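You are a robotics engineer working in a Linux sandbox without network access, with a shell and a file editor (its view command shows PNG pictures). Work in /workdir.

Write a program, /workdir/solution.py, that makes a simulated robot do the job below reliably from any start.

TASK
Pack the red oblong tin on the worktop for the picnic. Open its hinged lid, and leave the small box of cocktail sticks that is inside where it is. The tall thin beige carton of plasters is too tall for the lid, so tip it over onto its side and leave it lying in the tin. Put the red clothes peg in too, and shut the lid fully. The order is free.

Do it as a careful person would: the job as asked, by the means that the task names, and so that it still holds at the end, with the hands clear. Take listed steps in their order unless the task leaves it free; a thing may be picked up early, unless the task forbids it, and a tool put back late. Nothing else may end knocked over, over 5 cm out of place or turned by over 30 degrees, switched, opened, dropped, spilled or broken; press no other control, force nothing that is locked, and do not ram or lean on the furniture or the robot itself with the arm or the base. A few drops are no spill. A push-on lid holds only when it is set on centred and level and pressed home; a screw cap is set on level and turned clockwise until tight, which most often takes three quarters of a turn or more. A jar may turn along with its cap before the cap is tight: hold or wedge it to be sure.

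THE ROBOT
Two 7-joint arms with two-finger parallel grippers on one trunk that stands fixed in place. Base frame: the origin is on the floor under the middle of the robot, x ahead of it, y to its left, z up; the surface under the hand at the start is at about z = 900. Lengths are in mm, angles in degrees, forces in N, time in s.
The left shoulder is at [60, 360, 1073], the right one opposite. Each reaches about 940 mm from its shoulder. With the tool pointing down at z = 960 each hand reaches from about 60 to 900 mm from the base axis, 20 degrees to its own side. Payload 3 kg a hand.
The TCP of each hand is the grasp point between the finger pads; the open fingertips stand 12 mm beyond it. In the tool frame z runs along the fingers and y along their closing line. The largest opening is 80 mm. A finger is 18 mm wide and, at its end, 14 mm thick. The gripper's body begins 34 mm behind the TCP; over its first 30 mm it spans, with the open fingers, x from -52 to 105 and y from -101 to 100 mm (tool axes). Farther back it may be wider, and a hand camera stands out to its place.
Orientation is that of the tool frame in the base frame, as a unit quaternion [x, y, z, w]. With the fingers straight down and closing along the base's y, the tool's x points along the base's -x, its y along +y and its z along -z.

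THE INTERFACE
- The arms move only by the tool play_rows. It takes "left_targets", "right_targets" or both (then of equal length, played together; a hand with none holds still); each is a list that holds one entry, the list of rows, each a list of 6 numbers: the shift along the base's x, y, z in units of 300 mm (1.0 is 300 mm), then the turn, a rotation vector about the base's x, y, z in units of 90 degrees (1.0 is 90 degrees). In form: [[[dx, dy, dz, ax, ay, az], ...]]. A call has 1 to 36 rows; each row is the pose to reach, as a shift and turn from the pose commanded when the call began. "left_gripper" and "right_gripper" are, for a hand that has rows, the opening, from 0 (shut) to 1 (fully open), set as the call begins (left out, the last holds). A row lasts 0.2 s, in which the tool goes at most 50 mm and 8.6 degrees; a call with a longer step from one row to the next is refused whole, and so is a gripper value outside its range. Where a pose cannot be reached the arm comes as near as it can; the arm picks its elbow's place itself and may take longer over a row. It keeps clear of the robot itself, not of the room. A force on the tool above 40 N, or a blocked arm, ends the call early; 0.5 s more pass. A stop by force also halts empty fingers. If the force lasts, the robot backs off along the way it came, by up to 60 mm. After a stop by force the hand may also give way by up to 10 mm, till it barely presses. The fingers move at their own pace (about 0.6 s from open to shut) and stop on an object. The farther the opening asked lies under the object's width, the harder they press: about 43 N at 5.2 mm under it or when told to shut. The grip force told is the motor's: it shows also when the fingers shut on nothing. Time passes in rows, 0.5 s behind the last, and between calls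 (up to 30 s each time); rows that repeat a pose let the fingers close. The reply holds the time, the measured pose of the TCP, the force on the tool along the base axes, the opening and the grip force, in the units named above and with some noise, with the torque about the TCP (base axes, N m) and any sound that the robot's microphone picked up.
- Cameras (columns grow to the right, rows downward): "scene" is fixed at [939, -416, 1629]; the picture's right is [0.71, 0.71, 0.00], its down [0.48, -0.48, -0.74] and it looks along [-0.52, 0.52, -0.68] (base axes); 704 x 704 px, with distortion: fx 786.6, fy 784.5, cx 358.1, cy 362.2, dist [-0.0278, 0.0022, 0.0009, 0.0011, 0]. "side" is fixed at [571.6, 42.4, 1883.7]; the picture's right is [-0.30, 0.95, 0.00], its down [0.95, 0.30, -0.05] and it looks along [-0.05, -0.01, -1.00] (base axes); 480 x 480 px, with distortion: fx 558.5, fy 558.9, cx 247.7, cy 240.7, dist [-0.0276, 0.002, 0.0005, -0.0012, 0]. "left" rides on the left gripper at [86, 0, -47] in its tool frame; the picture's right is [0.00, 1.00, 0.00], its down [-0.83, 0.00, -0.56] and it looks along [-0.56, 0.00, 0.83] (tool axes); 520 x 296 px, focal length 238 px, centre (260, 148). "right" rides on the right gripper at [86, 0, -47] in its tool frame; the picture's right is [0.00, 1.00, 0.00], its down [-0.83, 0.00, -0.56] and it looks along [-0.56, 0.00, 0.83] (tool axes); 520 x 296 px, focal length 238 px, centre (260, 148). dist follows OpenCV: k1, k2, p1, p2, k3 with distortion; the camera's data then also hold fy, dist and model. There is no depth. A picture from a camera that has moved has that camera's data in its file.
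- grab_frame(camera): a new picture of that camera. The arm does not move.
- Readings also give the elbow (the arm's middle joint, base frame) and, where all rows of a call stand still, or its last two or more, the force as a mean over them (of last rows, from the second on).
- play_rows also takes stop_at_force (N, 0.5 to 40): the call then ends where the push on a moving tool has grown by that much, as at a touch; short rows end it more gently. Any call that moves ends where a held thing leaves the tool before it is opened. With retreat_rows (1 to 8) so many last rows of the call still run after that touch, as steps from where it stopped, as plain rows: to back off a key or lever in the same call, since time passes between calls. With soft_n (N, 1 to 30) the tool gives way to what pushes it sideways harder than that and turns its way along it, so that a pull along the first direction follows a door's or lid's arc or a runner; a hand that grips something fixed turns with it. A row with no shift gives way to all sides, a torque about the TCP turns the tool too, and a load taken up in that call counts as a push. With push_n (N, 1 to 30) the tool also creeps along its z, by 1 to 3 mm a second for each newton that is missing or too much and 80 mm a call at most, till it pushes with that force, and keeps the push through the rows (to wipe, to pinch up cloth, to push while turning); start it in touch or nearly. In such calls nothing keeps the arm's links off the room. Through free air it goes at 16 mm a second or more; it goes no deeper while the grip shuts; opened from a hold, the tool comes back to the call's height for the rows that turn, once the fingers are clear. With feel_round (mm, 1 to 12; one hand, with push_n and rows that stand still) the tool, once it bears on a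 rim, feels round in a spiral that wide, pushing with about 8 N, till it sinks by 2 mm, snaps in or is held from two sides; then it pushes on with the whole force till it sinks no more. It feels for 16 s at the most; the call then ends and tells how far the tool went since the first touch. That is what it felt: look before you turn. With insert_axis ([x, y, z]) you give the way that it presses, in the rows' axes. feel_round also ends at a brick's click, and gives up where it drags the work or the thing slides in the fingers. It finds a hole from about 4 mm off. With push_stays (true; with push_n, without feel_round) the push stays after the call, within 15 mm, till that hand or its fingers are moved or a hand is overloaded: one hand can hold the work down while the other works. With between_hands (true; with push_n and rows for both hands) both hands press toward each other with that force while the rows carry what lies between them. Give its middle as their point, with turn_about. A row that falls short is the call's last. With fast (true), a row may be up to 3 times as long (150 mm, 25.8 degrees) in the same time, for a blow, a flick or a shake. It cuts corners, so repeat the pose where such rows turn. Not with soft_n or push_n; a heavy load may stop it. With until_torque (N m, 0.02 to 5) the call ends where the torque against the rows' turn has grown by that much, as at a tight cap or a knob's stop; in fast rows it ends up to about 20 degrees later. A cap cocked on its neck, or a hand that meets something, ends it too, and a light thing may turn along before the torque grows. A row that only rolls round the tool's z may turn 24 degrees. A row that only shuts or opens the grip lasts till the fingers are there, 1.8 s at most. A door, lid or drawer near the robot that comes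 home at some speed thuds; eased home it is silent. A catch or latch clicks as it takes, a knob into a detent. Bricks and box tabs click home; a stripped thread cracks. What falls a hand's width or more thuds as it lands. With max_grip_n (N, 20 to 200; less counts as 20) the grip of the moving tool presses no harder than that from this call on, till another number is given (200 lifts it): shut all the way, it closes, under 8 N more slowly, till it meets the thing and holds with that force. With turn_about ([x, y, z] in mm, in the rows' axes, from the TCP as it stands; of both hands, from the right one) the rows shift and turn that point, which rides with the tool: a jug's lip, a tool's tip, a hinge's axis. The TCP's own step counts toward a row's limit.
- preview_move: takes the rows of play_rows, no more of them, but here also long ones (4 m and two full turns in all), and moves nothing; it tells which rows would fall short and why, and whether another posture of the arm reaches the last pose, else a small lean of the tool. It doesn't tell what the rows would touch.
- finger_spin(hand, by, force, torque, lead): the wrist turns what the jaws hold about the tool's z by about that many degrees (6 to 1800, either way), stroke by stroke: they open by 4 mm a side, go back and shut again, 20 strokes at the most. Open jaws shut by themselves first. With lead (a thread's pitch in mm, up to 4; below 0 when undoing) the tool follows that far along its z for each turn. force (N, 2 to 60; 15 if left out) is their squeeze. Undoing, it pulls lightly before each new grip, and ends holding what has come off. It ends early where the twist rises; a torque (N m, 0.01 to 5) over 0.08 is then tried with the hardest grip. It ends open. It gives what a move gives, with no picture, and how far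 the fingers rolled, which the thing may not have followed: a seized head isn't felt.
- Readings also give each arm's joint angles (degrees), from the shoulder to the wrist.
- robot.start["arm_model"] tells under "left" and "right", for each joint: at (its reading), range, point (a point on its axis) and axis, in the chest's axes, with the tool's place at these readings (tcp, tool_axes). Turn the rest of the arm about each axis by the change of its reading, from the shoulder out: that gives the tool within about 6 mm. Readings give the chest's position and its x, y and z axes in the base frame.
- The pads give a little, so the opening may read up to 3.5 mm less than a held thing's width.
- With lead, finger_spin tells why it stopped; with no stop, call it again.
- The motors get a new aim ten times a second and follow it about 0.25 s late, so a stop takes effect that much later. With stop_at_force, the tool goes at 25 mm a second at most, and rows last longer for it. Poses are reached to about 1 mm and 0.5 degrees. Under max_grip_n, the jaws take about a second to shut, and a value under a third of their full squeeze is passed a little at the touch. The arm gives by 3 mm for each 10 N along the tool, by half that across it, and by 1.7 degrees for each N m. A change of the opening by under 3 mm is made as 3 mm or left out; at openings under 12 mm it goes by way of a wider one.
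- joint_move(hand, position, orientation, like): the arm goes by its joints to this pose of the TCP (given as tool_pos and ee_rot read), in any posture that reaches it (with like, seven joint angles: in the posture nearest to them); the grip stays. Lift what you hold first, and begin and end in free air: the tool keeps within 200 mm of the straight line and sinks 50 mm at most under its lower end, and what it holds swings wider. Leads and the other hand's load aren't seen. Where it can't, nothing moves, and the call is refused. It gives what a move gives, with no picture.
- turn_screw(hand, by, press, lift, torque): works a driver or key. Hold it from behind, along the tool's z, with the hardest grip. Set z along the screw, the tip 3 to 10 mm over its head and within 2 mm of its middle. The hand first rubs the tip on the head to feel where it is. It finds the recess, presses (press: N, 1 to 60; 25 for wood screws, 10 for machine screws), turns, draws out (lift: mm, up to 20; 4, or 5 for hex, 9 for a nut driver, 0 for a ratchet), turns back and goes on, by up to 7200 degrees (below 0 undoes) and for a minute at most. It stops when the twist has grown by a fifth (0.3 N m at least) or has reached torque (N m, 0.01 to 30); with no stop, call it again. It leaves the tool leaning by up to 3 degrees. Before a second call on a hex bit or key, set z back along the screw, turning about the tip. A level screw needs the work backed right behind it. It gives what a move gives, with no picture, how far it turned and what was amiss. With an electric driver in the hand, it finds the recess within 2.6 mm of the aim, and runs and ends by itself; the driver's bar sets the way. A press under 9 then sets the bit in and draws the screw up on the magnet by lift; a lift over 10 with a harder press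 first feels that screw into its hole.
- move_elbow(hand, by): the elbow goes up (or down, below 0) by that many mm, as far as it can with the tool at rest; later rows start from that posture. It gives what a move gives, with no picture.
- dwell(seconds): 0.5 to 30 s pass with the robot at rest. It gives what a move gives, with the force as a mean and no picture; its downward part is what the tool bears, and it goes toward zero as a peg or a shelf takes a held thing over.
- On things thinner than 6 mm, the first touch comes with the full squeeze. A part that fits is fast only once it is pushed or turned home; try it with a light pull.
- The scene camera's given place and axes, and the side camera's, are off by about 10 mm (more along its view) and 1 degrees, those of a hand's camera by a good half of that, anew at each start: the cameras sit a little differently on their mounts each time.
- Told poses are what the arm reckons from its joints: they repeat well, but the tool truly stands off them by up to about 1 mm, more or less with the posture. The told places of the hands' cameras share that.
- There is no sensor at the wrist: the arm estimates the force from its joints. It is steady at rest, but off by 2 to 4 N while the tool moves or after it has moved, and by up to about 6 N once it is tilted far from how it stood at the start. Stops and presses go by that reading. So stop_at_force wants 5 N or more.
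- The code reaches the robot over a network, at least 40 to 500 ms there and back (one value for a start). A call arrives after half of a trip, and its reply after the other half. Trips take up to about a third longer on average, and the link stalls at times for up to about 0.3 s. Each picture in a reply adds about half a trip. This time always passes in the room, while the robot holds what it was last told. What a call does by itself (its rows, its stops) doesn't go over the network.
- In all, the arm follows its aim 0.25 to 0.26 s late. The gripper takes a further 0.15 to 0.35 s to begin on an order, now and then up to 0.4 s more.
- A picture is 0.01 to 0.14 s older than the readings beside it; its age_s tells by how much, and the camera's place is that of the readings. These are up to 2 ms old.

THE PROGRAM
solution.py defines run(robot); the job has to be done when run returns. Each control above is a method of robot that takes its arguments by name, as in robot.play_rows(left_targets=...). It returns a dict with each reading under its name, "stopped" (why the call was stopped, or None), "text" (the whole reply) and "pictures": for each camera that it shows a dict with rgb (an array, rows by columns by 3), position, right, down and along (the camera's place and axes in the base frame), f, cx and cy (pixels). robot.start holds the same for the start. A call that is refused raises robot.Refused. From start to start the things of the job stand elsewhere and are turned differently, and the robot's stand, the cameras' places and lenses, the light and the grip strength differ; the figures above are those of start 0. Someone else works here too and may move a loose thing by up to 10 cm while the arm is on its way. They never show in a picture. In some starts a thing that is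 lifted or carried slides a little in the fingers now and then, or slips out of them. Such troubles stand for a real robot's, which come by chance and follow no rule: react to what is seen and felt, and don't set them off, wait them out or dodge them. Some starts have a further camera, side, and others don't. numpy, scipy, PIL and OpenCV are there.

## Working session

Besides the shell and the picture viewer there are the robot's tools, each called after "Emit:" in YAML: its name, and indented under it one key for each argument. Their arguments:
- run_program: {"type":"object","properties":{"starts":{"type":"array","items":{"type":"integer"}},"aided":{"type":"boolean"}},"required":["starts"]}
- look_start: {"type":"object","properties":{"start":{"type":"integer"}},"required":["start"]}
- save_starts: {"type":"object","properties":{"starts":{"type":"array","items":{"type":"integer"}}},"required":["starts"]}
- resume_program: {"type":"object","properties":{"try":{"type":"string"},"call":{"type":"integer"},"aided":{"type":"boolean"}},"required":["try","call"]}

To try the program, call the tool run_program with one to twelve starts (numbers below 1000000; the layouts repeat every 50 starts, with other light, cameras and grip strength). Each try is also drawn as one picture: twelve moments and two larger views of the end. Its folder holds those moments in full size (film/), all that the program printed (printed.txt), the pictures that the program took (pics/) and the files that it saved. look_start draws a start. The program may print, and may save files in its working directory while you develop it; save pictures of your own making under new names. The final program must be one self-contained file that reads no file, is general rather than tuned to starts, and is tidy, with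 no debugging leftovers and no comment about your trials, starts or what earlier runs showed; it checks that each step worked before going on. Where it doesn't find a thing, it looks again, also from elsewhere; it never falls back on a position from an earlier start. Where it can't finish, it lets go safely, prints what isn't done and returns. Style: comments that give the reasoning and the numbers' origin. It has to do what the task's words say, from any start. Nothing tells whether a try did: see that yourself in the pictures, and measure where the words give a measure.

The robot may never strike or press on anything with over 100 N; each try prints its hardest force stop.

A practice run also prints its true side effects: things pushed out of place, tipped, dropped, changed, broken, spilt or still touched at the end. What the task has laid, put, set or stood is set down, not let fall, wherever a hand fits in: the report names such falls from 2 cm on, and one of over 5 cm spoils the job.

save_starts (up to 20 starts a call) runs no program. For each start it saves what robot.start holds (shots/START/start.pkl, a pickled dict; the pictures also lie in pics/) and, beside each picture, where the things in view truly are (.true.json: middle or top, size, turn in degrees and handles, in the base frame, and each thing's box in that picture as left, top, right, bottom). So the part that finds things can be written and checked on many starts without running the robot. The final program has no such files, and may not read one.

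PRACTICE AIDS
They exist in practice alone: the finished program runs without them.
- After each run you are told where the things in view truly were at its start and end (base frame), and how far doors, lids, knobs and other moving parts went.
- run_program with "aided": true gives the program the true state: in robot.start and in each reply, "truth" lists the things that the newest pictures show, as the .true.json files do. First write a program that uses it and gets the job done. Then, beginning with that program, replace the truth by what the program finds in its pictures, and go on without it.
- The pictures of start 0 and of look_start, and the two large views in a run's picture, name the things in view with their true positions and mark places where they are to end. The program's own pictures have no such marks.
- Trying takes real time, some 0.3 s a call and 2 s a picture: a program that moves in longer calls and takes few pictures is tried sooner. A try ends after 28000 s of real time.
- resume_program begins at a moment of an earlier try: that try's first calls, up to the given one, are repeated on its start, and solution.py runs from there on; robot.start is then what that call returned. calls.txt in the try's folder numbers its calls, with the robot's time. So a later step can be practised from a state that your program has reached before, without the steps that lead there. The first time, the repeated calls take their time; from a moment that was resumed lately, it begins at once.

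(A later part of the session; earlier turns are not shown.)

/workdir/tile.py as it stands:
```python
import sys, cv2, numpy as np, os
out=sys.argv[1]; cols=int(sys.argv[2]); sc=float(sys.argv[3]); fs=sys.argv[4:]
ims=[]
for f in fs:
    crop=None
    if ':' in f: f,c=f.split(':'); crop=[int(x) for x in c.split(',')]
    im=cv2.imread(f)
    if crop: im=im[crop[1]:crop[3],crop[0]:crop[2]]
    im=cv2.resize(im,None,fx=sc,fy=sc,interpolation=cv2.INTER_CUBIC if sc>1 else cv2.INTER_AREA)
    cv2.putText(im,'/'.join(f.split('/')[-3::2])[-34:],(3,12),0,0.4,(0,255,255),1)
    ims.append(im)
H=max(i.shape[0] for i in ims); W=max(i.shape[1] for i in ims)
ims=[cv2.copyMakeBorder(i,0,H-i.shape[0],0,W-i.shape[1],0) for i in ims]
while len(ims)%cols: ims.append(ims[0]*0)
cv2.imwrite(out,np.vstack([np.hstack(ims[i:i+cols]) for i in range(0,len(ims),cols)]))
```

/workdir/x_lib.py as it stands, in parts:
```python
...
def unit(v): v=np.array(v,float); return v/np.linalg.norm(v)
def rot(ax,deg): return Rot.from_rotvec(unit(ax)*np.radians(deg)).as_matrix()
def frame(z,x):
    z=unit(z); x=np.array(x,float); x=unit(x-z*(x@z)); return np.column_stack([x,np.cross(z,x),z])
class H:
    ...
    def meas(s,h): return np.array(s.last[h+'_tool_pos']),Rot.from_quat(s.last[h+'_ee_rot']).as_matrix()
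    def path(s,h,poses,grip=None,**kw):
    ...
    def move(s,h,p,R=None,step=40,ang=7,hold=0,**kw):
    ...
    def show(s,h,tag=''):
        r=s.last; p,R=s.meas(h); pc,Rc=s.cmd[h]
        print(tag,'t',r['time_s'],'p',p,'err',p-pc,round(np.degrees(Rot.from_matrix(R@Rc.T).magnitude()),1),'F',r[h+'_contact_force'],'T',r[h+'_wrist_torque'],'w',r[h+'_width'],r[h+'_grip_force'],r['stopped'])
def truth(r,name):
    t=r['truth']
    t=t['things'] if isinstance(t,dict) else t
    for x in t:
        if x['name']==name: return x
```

View /workdir/my/a.png

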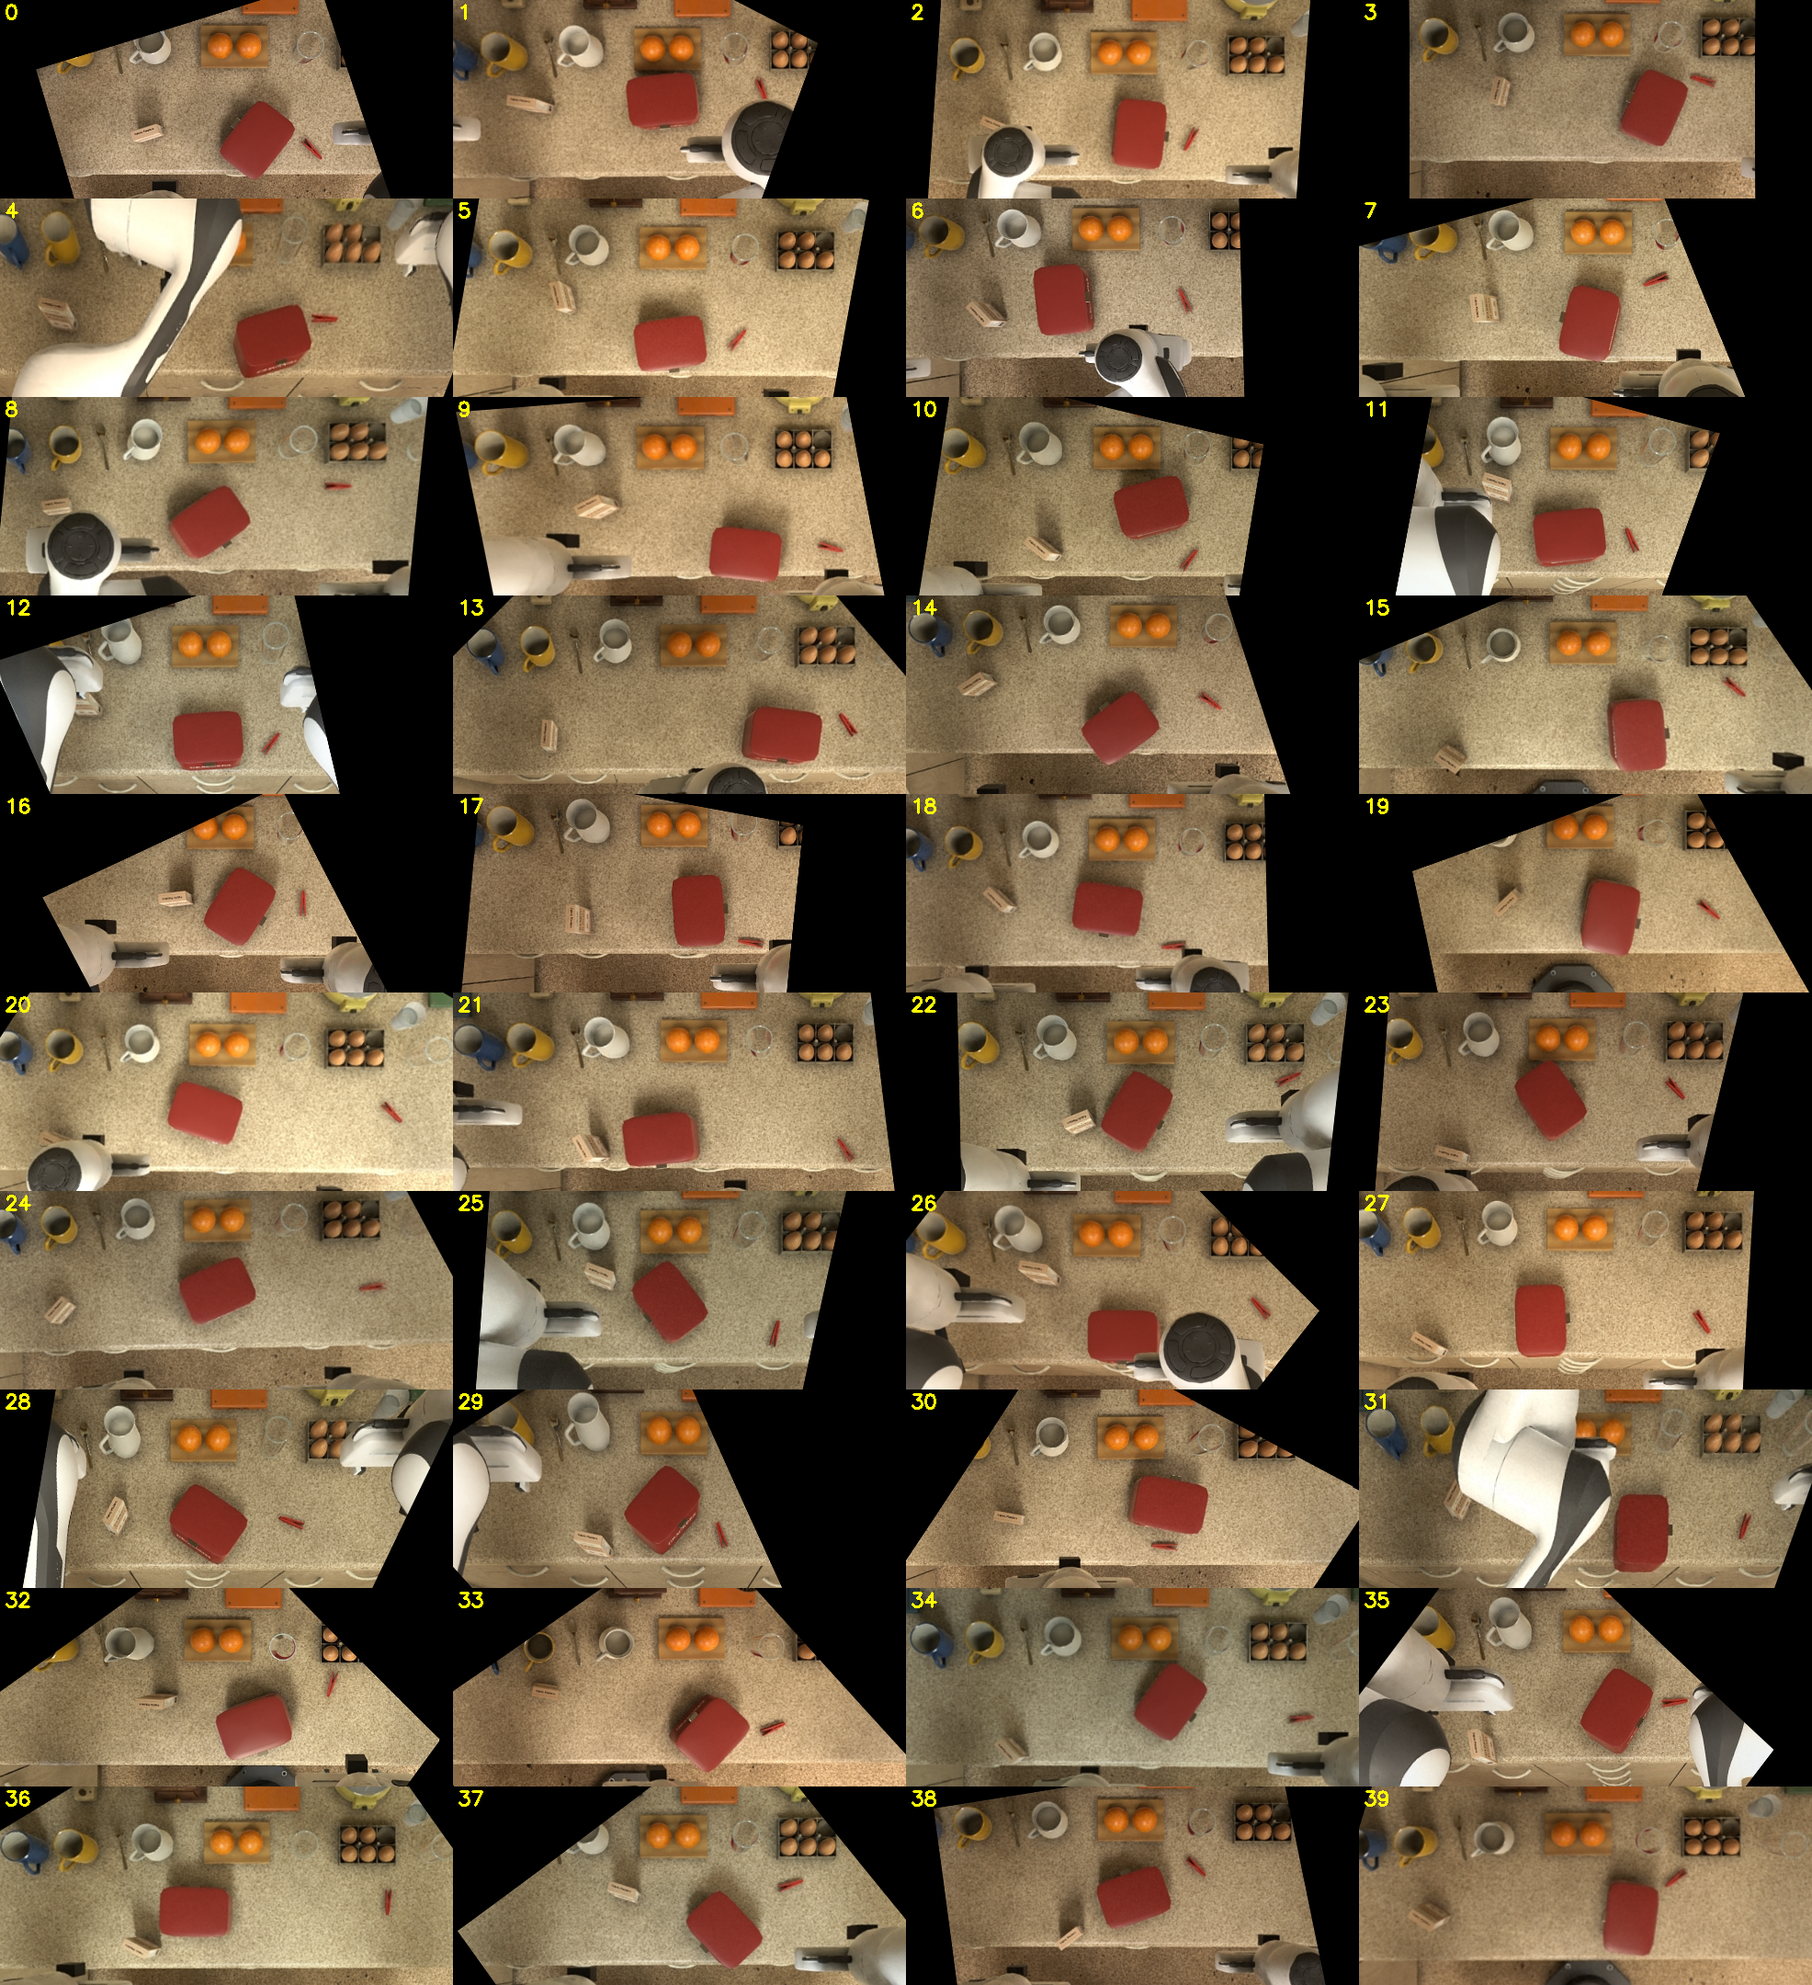

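```bash
cd /workdir; sed -i "s/if x\['name'\]==name: return x/if x['name']==name and 'centre' in x: return x/" x_lib.py; cat > x3.py <<'E'
def d2(a): return np.array([np.cos(np.radians(a)),np.sin(np.radians(a)),0])
def lean(d,t): return -Z*np.cos(np.radians(t))+d*np.sin(np.radians(t))
def run(robot):
    b=H(robot)
    L=truth(robot.start,'crackers tin lid'); T=truth(robot.start,'crackers tin')
    K=truth(robot.start,'fabric plasters box'); P=truth(robot.start,'clothes peg'); J=truth(robot.start,'clothes peg jaw')
    c=np.array(T['centre']); f=np.array(L['handles'][0])-np.array(L['pivot']); f[2]=0; f=unit(f); a=np.cross(Z,f)
    piv=np.array(L['pivot'])
    h='left'
    def st(tag,cam='scene'):
        b.show(h,tag); r=robot.grab_frame(camera=cam)
        for n in ('crackers tin lid','crackers tin','fabric plasters box','clothes peg','cocktail sticks box'):
            t=truth(r,n)
            if t: print('      ',n,t['centre'],t.get('yaw'),t.get('tilt'),t.get('now'),t.get('size') if 'stick' in n else '')
    def pose(ang,tilt):
        Rl=rot(a,-ang)
        g=piv+Rl@(f*141+Z*2)
        R=frame(lean(-f,tilt),f)
        return g-R[:,2]*6,R
    p,R=pose(0,10)
    b.move(h,p+Z*60,R,grip=45); b.move(h,p,R,step=15)
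    b.path(h,[(p,R)]*3,grip=26); st('pinch')
    b.path(h,[pose(x,10) for x in np.linspace(0,52,18)[1:]]); st('52',h)
    b.path(h,[pose(x,10) for x in np.linspace(52,105,18)[1:]]); st('105',h)
    b.path(h,[b.cmd[h]]*3,grip=45)
    b.move(h,b.cmd[h][0]+Z*50)
    b.move(h,c+f*-10+Z*230,frame(-Z,f)); st('above',h)
    b.move(h,c+f*-60+Z*260,frame(lean(f,30),f)); st('above',h)
    # palm on rim
    b.move(h,c+Z*230,frame(-Z,f))
    b.move(h,c+Z*25,frame(-Z,f),grip=30); b.move(h,c-Z*5,step=2,stop_at_force=6); st('palm')
    b.move(h,c+Z*230,frame(-Z,f))
    # carton
    k=np.array(K['centre']); u=d2(K['yaw'])
    g=k+Z*40-u*20; R=frame(lean(u,40),-u)
    b.move(h,g-R[:,2]*60+Z*100,R,grip=60); b.move(h,g-R[:,2]*60,R); st('pre',h); b.move(h,g,R,step=15)
    b.path(h,[(g,R)]*6,grip=0,max_grip_n=20); st('held',h)
    b.move(h,g+Z*40); 
    R2=rot(np.cross(Z,u),90)@R; g2=np.array([640,330,900+55.])
    b.move(h,g2+Z*50,R2); st('tipped')
    b.move(h,g2+Z*6); b.move(h,g2-Z*6,step=1.5,stop_at_force=5); st('down')
    b.path(h,[b.cmd[h]]*4,grip=50); b.move(h,b.cmd[h][0]-R2[:,2]*60,step=15); st('let go',h)
    k=g2-u*40; g=k+Z*3; R=frame(-Z,-u)
    b.move(h,g+Z*80,R); st('pre2',h); b.move(h,g,step=15); b.path(h,[(g,R)]*6,grip=0); st('held',h)
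    b.move(h,g+Z*110); b.move(h,g+Z*240)
    t=np.array([c[0],c[1],962])-a*45; R=frame(-Z,f)
    b.move(h,t+Z*240,R); b.move(h,t+Z*95); st('over',h); b.move(h,t+Z*8,step=10,stop_at_force=6);  b.move(h,t-Z*6,step=1.5,stop_at_force=5); st('in',h)
    b.path(h,[b.cmd[h]]*4,grip=35); b.move(h,t+Z*230,step=20); st('packed',h)
    b.move(h,[450,400,1250])
    h='right'
    pc=(np.array(P['centre'])+J['centre'])/2; u=d2(P['yaw'])
    R=frame(lean(u,31),u); g=np.array([pc[0],pc[1],917.])-u*31-u*5
    b.move(h,g+Z*250,R,grip=35); b.move(h,g+Z*60); st('pre peg',h); b.move(h,g,step=5,stop_at_force=6); st('at peg',h)
    b.path(h,[b.cmd[h]]*6,grip=0,max_grip_n=20); st('held',h)
    b.move(h,g+Z*280)
    t=np.array([c[0],c[1],950])+a*5-f*5; R=frame(-Z,f)
    b.move(h,t+Z*240,R); st('over',h); b.move(h,t+Z*12); b.move(h,t-Z*0,step=1.5,stop_at_force=5); st('in',h)
    b.path(h,[b.cmd[h]]*4,grip=30); st('open',h); b.move(h,t+Z*230,step=20); st('packed',h)
E
cat x_lib.py x3.py > solution.py
```

```text
(no output)
```

Emit:
run_program:
  starts: [5]
  aided: true

```text
start 5: the program ran to its end; ended at 90 s after 68 calls; force stops 1, the hardest at 42 N; side effects: none; picture: runs/005_start5/film.png
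truly, at the start (base frame, mm): crackers tin lid middle [589.0, 23.0, 985.0], turned to -0.0 degrees (shut 0.0, open 105.0); fabric plasters box middle [711.0, 309.0, 955.0], turned 14.0 degrees; clothes peg middle [600.0, -167.0, 905.0], turned 140.0 degrees; crackers tin middle [590.0, 23.0, 940.0], turned -81.0 degrees; clothes peg jaw middle [606.0, -161.0, 905.0], turned to -0.0 degrees (shut 0.0, open 17.0)
truly, at the end (base frame, mm): crackers tin lid middle [675.0, 40.0, 1045.0], turned to 104.2 degrees (shut 0.0, open 105.0); fabric plasters box middle [578.0, 67.0, 969.0], turned -163.0 degrees; crackers tin top [592.0, 26.0, 904.0], turned -81.0 degrees; clothes peg middle [557.0, -108.0, 905.0], turned -173.0 degrees; crackers tin middle [592.0, 26.0, 940.0], turned -81.0 degrees; cocktail sticks box middle [603.0, -37.0, 916.0], turned 9.0 degrees; clothes peg jaw middle [556.0, -99.0, 905.0], turned to -0.0 degrees (shut 0.0, open 17.0); orange half middle [860.0, -20.0, 929.0], turned 0.0 degrees; orange half middle [860.0, 60.0, 929.0], turned 0.0 degrees; fruit board middle [860.0, 20.0, 905.0], turned 0.0 degrees; juice glass middle [840.0, -170.0, 945.0], turned 0.0 degrees; milk jug middle [840.0, 252.0, 955.0], turned 130.0 degrees; linen top drawer middle [710.0, -1.0, 770.0], slid to 0.0 (shut 0.0, open 380.0)
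truly, parts that move: crackers tin lid turns from 0 (shut) to 105 (open) degrees: -0 at the start, -0 to 104.2 on the way, 104.2 at the end; clothes peg jaw turns from 0 (shut) to 17 (open) degrees: -0 at the start, -0 to -0 on the way, -0 at the end; linen top drawer slides from 0 (shut) to 380 (open) mm: 0 at the start, 0 to 0 on the way, 0 at the end; linen second drawer slides from 0 (shut) to 380 (open) mm: 0 at the start, 0 to 0 on the way, 0 at the end; coffee mill crank turns from 0 (shut) to 360 (open) degrees: 0 at the start, 0 to 0 on the way, 0 at the end; coffee mill drawer slides from 0 (shut) to 75 (open) mm: -0 at the start, -0 to -0 on the way, -0 at the end; baking drawer slides from 0 (shut) to 380 (open) mm: 0 at the start, 0 to 0 on the way, 0 at the end; milk frother button slides from 0 (shut) to 3 (open) mm: -0 at the start, -0 to -0 on the way, -0 at the end
0, 48.0, 969.0] -174.0 142 None 
       clothes peg [600.0, -167.0, 905.0] 140.0 0 None 
       cocktail sticks box [605.0, -39.0, 916.0] 9.0 0 None [75.0, 40.0, 25.0]
held t 77.6 p [ 630.7 -187.   916.9] err [ 0.1  0.1 -0.1] 0.3 F [-0.6, -1.9, 0.2] T [0.35, -0.2, 0.14] w 0.0 14.6 None
       crackers tin lid [677.0, 37.0, 1045.0] None None 103.8 
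       crackers tin [595.0, 24.0, 940.0] -81.0 0 None 
       fabric plasters box [582.0, 48.0, 969.0] -174.0 142 None 
       clothes peg [557.0, -108.0, 905.0] -173.0 0 None 
       cocktail sticks box [605.0, -39.0, 916.0] 9.0 0 None [75.0, 40.0, 25.0]
over t 82.1 p [ 596.    18.6 1190.1] err [ 0.3 -0.2  0.1] 0.4 F [2.0, -1.6, -1.5] T [0.37, 0.1, 0.13] w 0.0 14.9 None
       crackers tin lid [677.0, 37.0, 1045.0] None None 103.8 
       crackers tin [595.0, 24.0, 940.0] -81.0 0 None 
       fabric plasters box [582.0, 48.0, 969.0] -174.0 142 None 
       clothes peg [557.0, -108.0, 905.0] -173.0 0 None 
       cocktail sticks box [605.0, -39.0, 916.0] 9.0 0 None [75.0, 40.0, 25.0]
in t 85.8 p [600.5  20.9 992.7] err [0. 0. 0.] 0.0 F [1.7, -1.9, -0.9] T [0.32, 0.11, 0.18] w 0.0 14.2 stopped in row 5 (right hand): the force on the tool changed by as much as was asked; the commanded pose now lies on the row's line, as far along as the tool got
       crackers tin lid [677.0, 37.0, 1045.0] None None 104.0 
       crackers tin [595.0, 24.0, 940.0] -81.0 0 None 
       fabric plasters box [582.0, 54.0, 969.0] -171.0 140 None 
       clothes peg [557.0, -108.0, 905.0] -173.0 0 None 
       cocktail sticks box [605.0, -39.0, 916.0] 9.0 0 None [75.0, 40.0, 25.0]
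open t 87.7 p [599.5  21.  993.5] err [-1.   0.1  0.8] 0.3 F [3.0, -1.6, 1.3] T [0.31, 0.19, 0.13] w 29.9 0.0 None
       crackers tin lid [675.0, 40.0, 1045.0] None None 104.2 
       crackers tin [592.0, 26.0, 940.0] -81.0 0 None 
       fabric plasters box [578.0, 69.0, 969.0] -162.0 141 None 
       clothes peg [557.0, -108.0, 905.0] -173.0 0 None 
       cocktail sticks box [603.0, -37.0, 916.0] 9.0 0 None [75.0, 40.0, 25.0]
packed t 90.3 p [ 594.9   19.  1179.8] err [-0.8  0.2 -0.2] 0.2 F [1.2, -2.0, -5.0] T [0.36, 0.1, 0.06] w 29.9 0.0 None
       crackers tin lid [675.0, 40.0, 1045.0] None None 104.2 
       crackers tin [592.0, 26.0, 940.0] -81.0 0 None 
       fabric plasters box [578.0, 67.0, 969.0] -163.0 141 None 
       clothes peg [557.0, -108.0, 905.0] -173.0 0 None 
       cocktail sticks box [603.0, -37.0, 916.0] 9.0 0 None [75.0, 40.0, 25.0]
```

```bash
cd /workdir; cat runs/005_start5/printed.txt | cut -c1-230 | awk '!s[$0]++'; P=runs/005_start5/pics; python3 tile.py my/a.png 4 0.95 $(ls $P/*left.png $P/*right.png | grep -v 000_ | sort)
```

```text
pinch t 6.7 p [513.9  11.9 990.7] err [0.3 0.7 0.8] 0.3 F [-0.4, -1.0, 3.3] T [0.22, -0.04, 0.01] w 28.1 3.9 None
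       crackers tin lid [589.0, 23.0, 985.0] None None -0.0 
       crackers tin [590.0, 23.0, 940.0] -82.0 0 None 
       fabric plasters box [711.0, 309.0, 955.0] 14.0 0 None 
       clothes peg [600.0, -167.0, 905.0] 140.0 0 None 
52 t 10.8 p [ 568.5   20.3 1100.5] err [-0.3  0.6  0.3] 0.3 F [1.5, -2.7, 1.0] T [0.18, 0.18, 0.1] w 27.8 4.2 None
       crackers tin lid [617.0, 28.0, 1036.0] None None 52.2 
       crackers tin [590.0, 24.0, 940.0] -81.0 0 None 
       cocktail sticks box [600.0, -40.0, 916.0] 9.0 0 None [75.0, 40.0, 25.0]
105 t 14.8 p [ 691.    39.  1124.5] err [0.1 0.3 0.9] 0.3 F [1.6, -1.0, 4.2] T [0.1, 0.14, -0.12] w 27.8 3.8 None
       crackers tin lid [677.0, 37.0, 1045.0] None None 103.7 
       crackers tin [595.0, 24.0, 940.0] -81.0 0 None 
above t 18.7 p [ 599.8   25.5 1169.3] err [-0.1  1.  -0.7] 0.4 F [1.1, -0.4, 2.0] T [0.0, 0.13, 0.01] w 45.0 0.0 None
       cocktail sticks box [605.0, -39.0, 916.0] 9.0 0 None [75.0, 40.0, 25.0]
above t 20.3 p [ 633.1   30.6 1189. ] err [-16.2  -1.6 -11. ] 9.1 F [0.4, -1.3, -0.7] T [0.16, 0.02, -0.01] w 45.0 0.1 None
palm t 25.7 p [573.9  21.6 948.4] err [0. 0. 0.] 0.0 F [0.6, -0.5, 3.2] T [0.0, 0.07, 0.05] w 29.9 0.1 stopped in row 6 (left hand): the force on the tool changed by as much as was asked; the commanded pose now lies on the row's l
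pre t 31.2 p [ 653.9  295.1 1040.8] err [-0.3  0.3 -0.2] 0.1 F [0.7, -1.5, 2.8] T [-0.04, 0.14, 0.02] w 59.8 0.1 None
held t 35.3 p [691.1 304.7 994.8] err [-0.5  0.5 -0.2] 0.1 F [2.1, -0.8, 2.5] T [0.08, 0.25, -0.06] w 24.2 21.0 None
tipped t 39.3 p [ 639.   329.7 1005.4] err [-1.  -0.3  0.4] 0.5 F [1.3, 1.3, 1.2] T [0.03, -0.14, 0.09] w 24.2 21.0 None
       fabric plasters box [601.0, 320.0, 984.0] -18.0 90 None 
down t 42.2 p [639.8 330.3 956. ] err [0. 0. 0.] 0.0 F [-0.8, 2.6, 1.4] T [-0.12, -0.06, 0.21] w 24.2 21.0 stopped in row 6 (left hand): the force on the tool changed by as much as was asked; the commanded pose now lies on the row
       fabric plasters box [601.0, 321.0, 935.0] 131.0 90 None 
let go t 45.7 p [675.4 338.9 986.7] err [-9.  -2.5 -7.9] 0.3 F [0.6, 2.1, 0.4] T [-0.05, -0.09, 0.29] w 50.2 0.1 None
       fabric plasters box [601.0, 321.0, 935.0] -76.0 90 None 
pre2 t 48.2 p [ 591.8  318.3 1029.7] err [-9.4 -2.  -8.3] 0.5 F [0.1, 0.4, 0.3] T [-0.24, 0.11, 0.08] w 50.2 0.1 None
held t 52.3 p [591.8 317.4 949.7] err [-9.4 -2.9 -8.3] 0.4 F [0.0, -1.3, 2.5] T [0.06, -0.01, 0.01] w 24.2 20.7 None
       fabric plasters box [601.0, 320.0, 935.0] -76.0 90 None 
over t 58.3 p [ 573.6   64.3 1049. ] err [-9.5 -3.2 -8. ] 0.5 F [-0.3, -0.9, 1.9] T [0.04, 0.07, -0.06] w 24.2 21.5 None
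       fabric plasters box [583.0, 66.0, 1034.0] -110.0 90 None 
in t 61.4 p [ 574.    65.2 1028.7] err [0. 0. 0.] 0.0 F [0.0, -1.8, 1.6] T [0.29, -0.05, 0.02] w 24.2 21.2 stopped in row 4 (left hand): the force on the tool changed by as much as was asked; the commanded pose now lies on the row
       fabric plasters box [583.0, 67.0, 1014.0] -167.0 92 None 
packed t 65.7 p [ 582.6   67.4 1191.6] err [-0.5 -0.1 -0.4] 0.6 F [-1.3, 0.3, 0.5] T [-0.1, -0.11, 0.11] w 35.4 0.0 None
       crackers tin lid [677.0, 37.0, 1045.0] None None 103.8 
       fabric plasters box [582.0, 48.0, 969.0] -174.0 142 None 
pre peg t 72.3 p [ 630.8 -186.8  977. ] err [0.2 0.3 0. ] 0.3 F [1.5, -0.5, -1.3] T [0.23, 0.07, 0.21] w 35.4 0.1 None
at peg t 75.4 p [ 630.5 -187.3  916.6] err [-0.1 -0.2 -0.4] 0.3 F [-0.6, -2.1, 0.0] T [0.43, -0.23, 0.17] w 35.4 0.1 None
held t 77.6 p [ 630.7 -187.   916.9] err [ 0.1  0.1 -0.1] 0.3 F [-0.6, -1.9, 0.2] T [0.35, -0.2, 0.14] w 0.0 14.6 None
       clothes peg [557.0, -108.0, 905.0] -173.0 0 None 
over t 82.1 p [ 596.    18.6 1190.1] err [ 0.3 -0.2  0.1] 0.4 F [2.0, -1.6, -1.5] T [0.37, 0.1, 0.13] w 0.0 14.9 None
in t 85.8 p [600.5  20.9 992.7] err [0. 0. 0.] 0.0 F [1.7, -1.9, -0.9] T [0.32, 0.11, 0.18] w 0.0 14.2 stopped in row 5 (right hand): the force on the tool changed by as much as was asked; the commanded pose now lies on the row's 
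       crackers tin lid [677.0, 37.0, 1045.0] None None 104.0 
       fabric plasters box [582.0, 54.0, 969.0] -171.0 140 None 
open t 87.7 p [599.5  21.  993.5] err [-1.   0.1  0.8] 0.3 F [3.0, -1.6, 1.3] T [0.31, 0.19, 0.13] w 29.9 0.0 None
       crackers tin lid [675.0, 40.0, 1045.0] None None 104.2 
       crackers tin [592.0, 26.0, 940.0] -81.0 0 None 
       fabric plasters box [578.0, 69.0, 969.0] -162.0 141 None 
       cocktail sticks box [603.0, -37.0, 916.0] 9.0 0 None [75.0, 40.0, 25.0]
packed t 90.3 p [ 594.9   19.  1179.8] err [-0.8  0.2 -0.2] 0.2 F [1.2, -2.0, -5.0] T [0.36, 0.1, 0.06] w 29.9 0.0 None
       fabric plasters box [578.0, 67.0, 969.0] -163.0 141 None 
```

View /workdir/my/a.png

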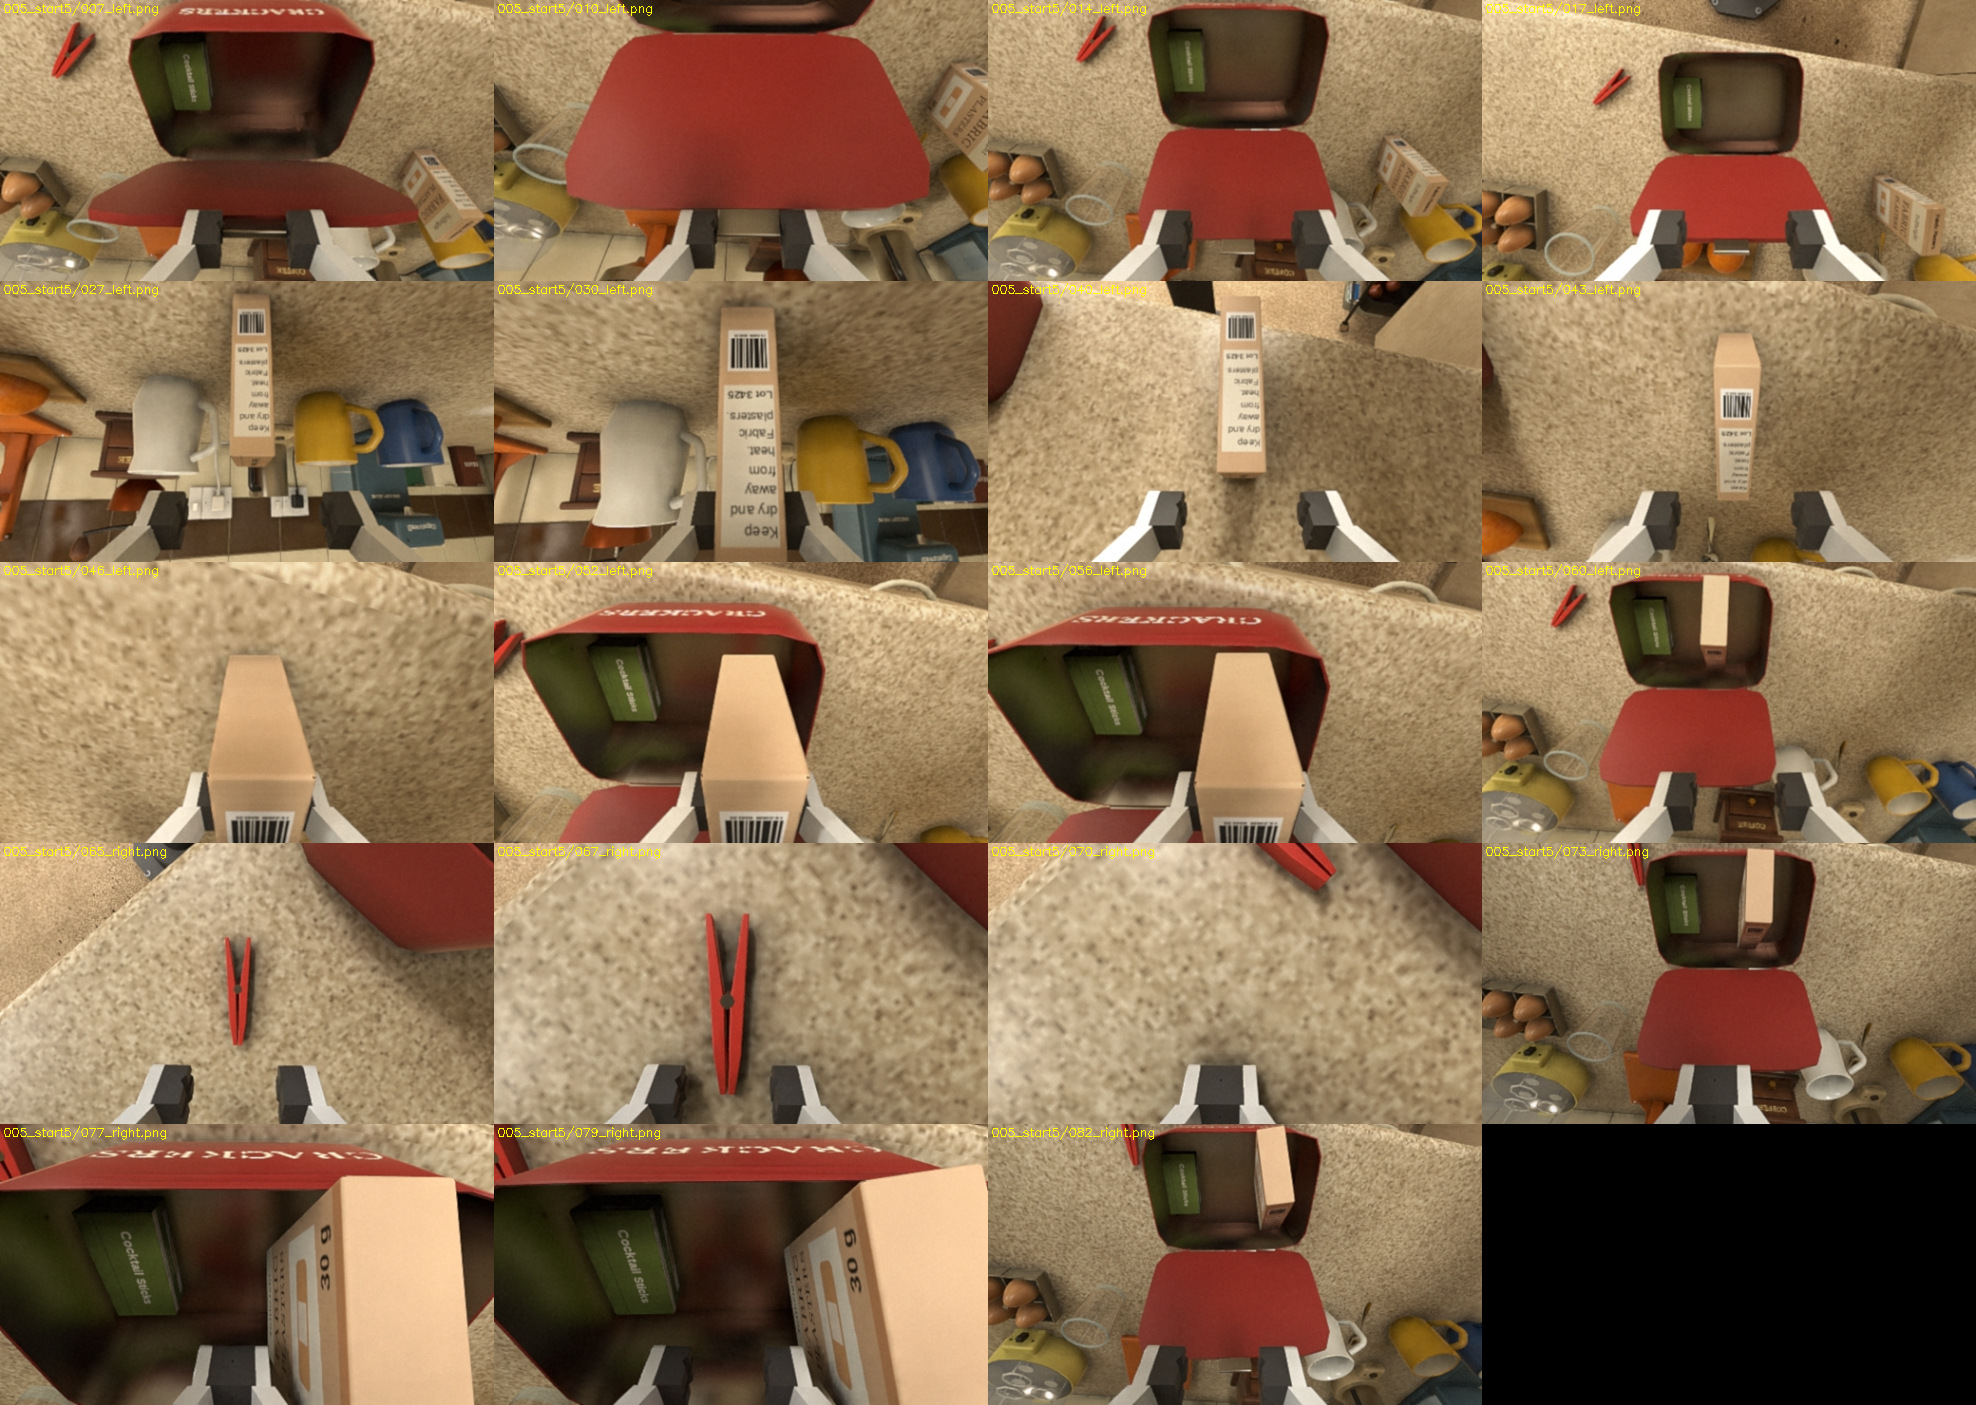

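```bash
cd /workdir; grep -v play_rows runs/005_start5/calls.txt | grep -v grab_frame; grep -n "stop" runs/005_start5/calls.txt; grep stopped runs/005_start5/printed.txt | cut -c100-400
```

```text
0.1 stopped in row 6 (left hand): the force on the tool changed by as much as was asked; the commanded pose now lies on the row's line, as far along as the tool got
.2 21.0 stopped in row 6 (left hand): the force on the tool changed by as much as was asked; the commanded pose now lies on the row's line, as far along as the tool got
.2 21.2 stopped in row 4 (left hand): the force on the tool changed by as much as was asked; the commanded pose now lies on the row's line, as far along as the tool got
4.2 stopped in row 5 (right hand): the force on the tool changed by as much as was asked; the commanded pose now lies on the row's line, as far along as the tool got
```

```bash
cd /workdir; cat > x4.py <<'E'
def d2(a): return np.array([np.cos(np.radians(a)),np.sin(np.radians(a)),0])
def lean(d,t): return -Z*np.cos(np.radians(t))+d*np.sin(np.radians(t))
def run(robot):
    b=H(robot); out=[]
    def go(h,p,R):
        b.cmd[h]=b.meas(h); b.move(h,p,R,step=45,ang=8,hold=1); b.show(h); print('   ',b.last[h+'_joint angles'])
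    go('right',[430,-450,1270],frame(-Z,d2(180)))
    for h,s in (('left',1),('right',-1)):
        for p,t,c in (((590,120,1200),0,-125),((560,380,1200),0,180),((640,170,1200),0,90),((650,220,1170),30,0)):
            go(h,np.array(p)*[1,s,1],frame(lean(d2(s*c),t),d2(s*c)))
            r=robot.grab_frame(camera=h); out.append((h,r['pictures'][h],r.get('truth')))
        if s==1:
            go(h,[520,s*400,1230],frame(-Z,d2(s*90)))
    pickle.dump(out,open('views.pkl','wb'))
E
cat x_lib.py x4.py > solution.py
```

```text
(no output)
```

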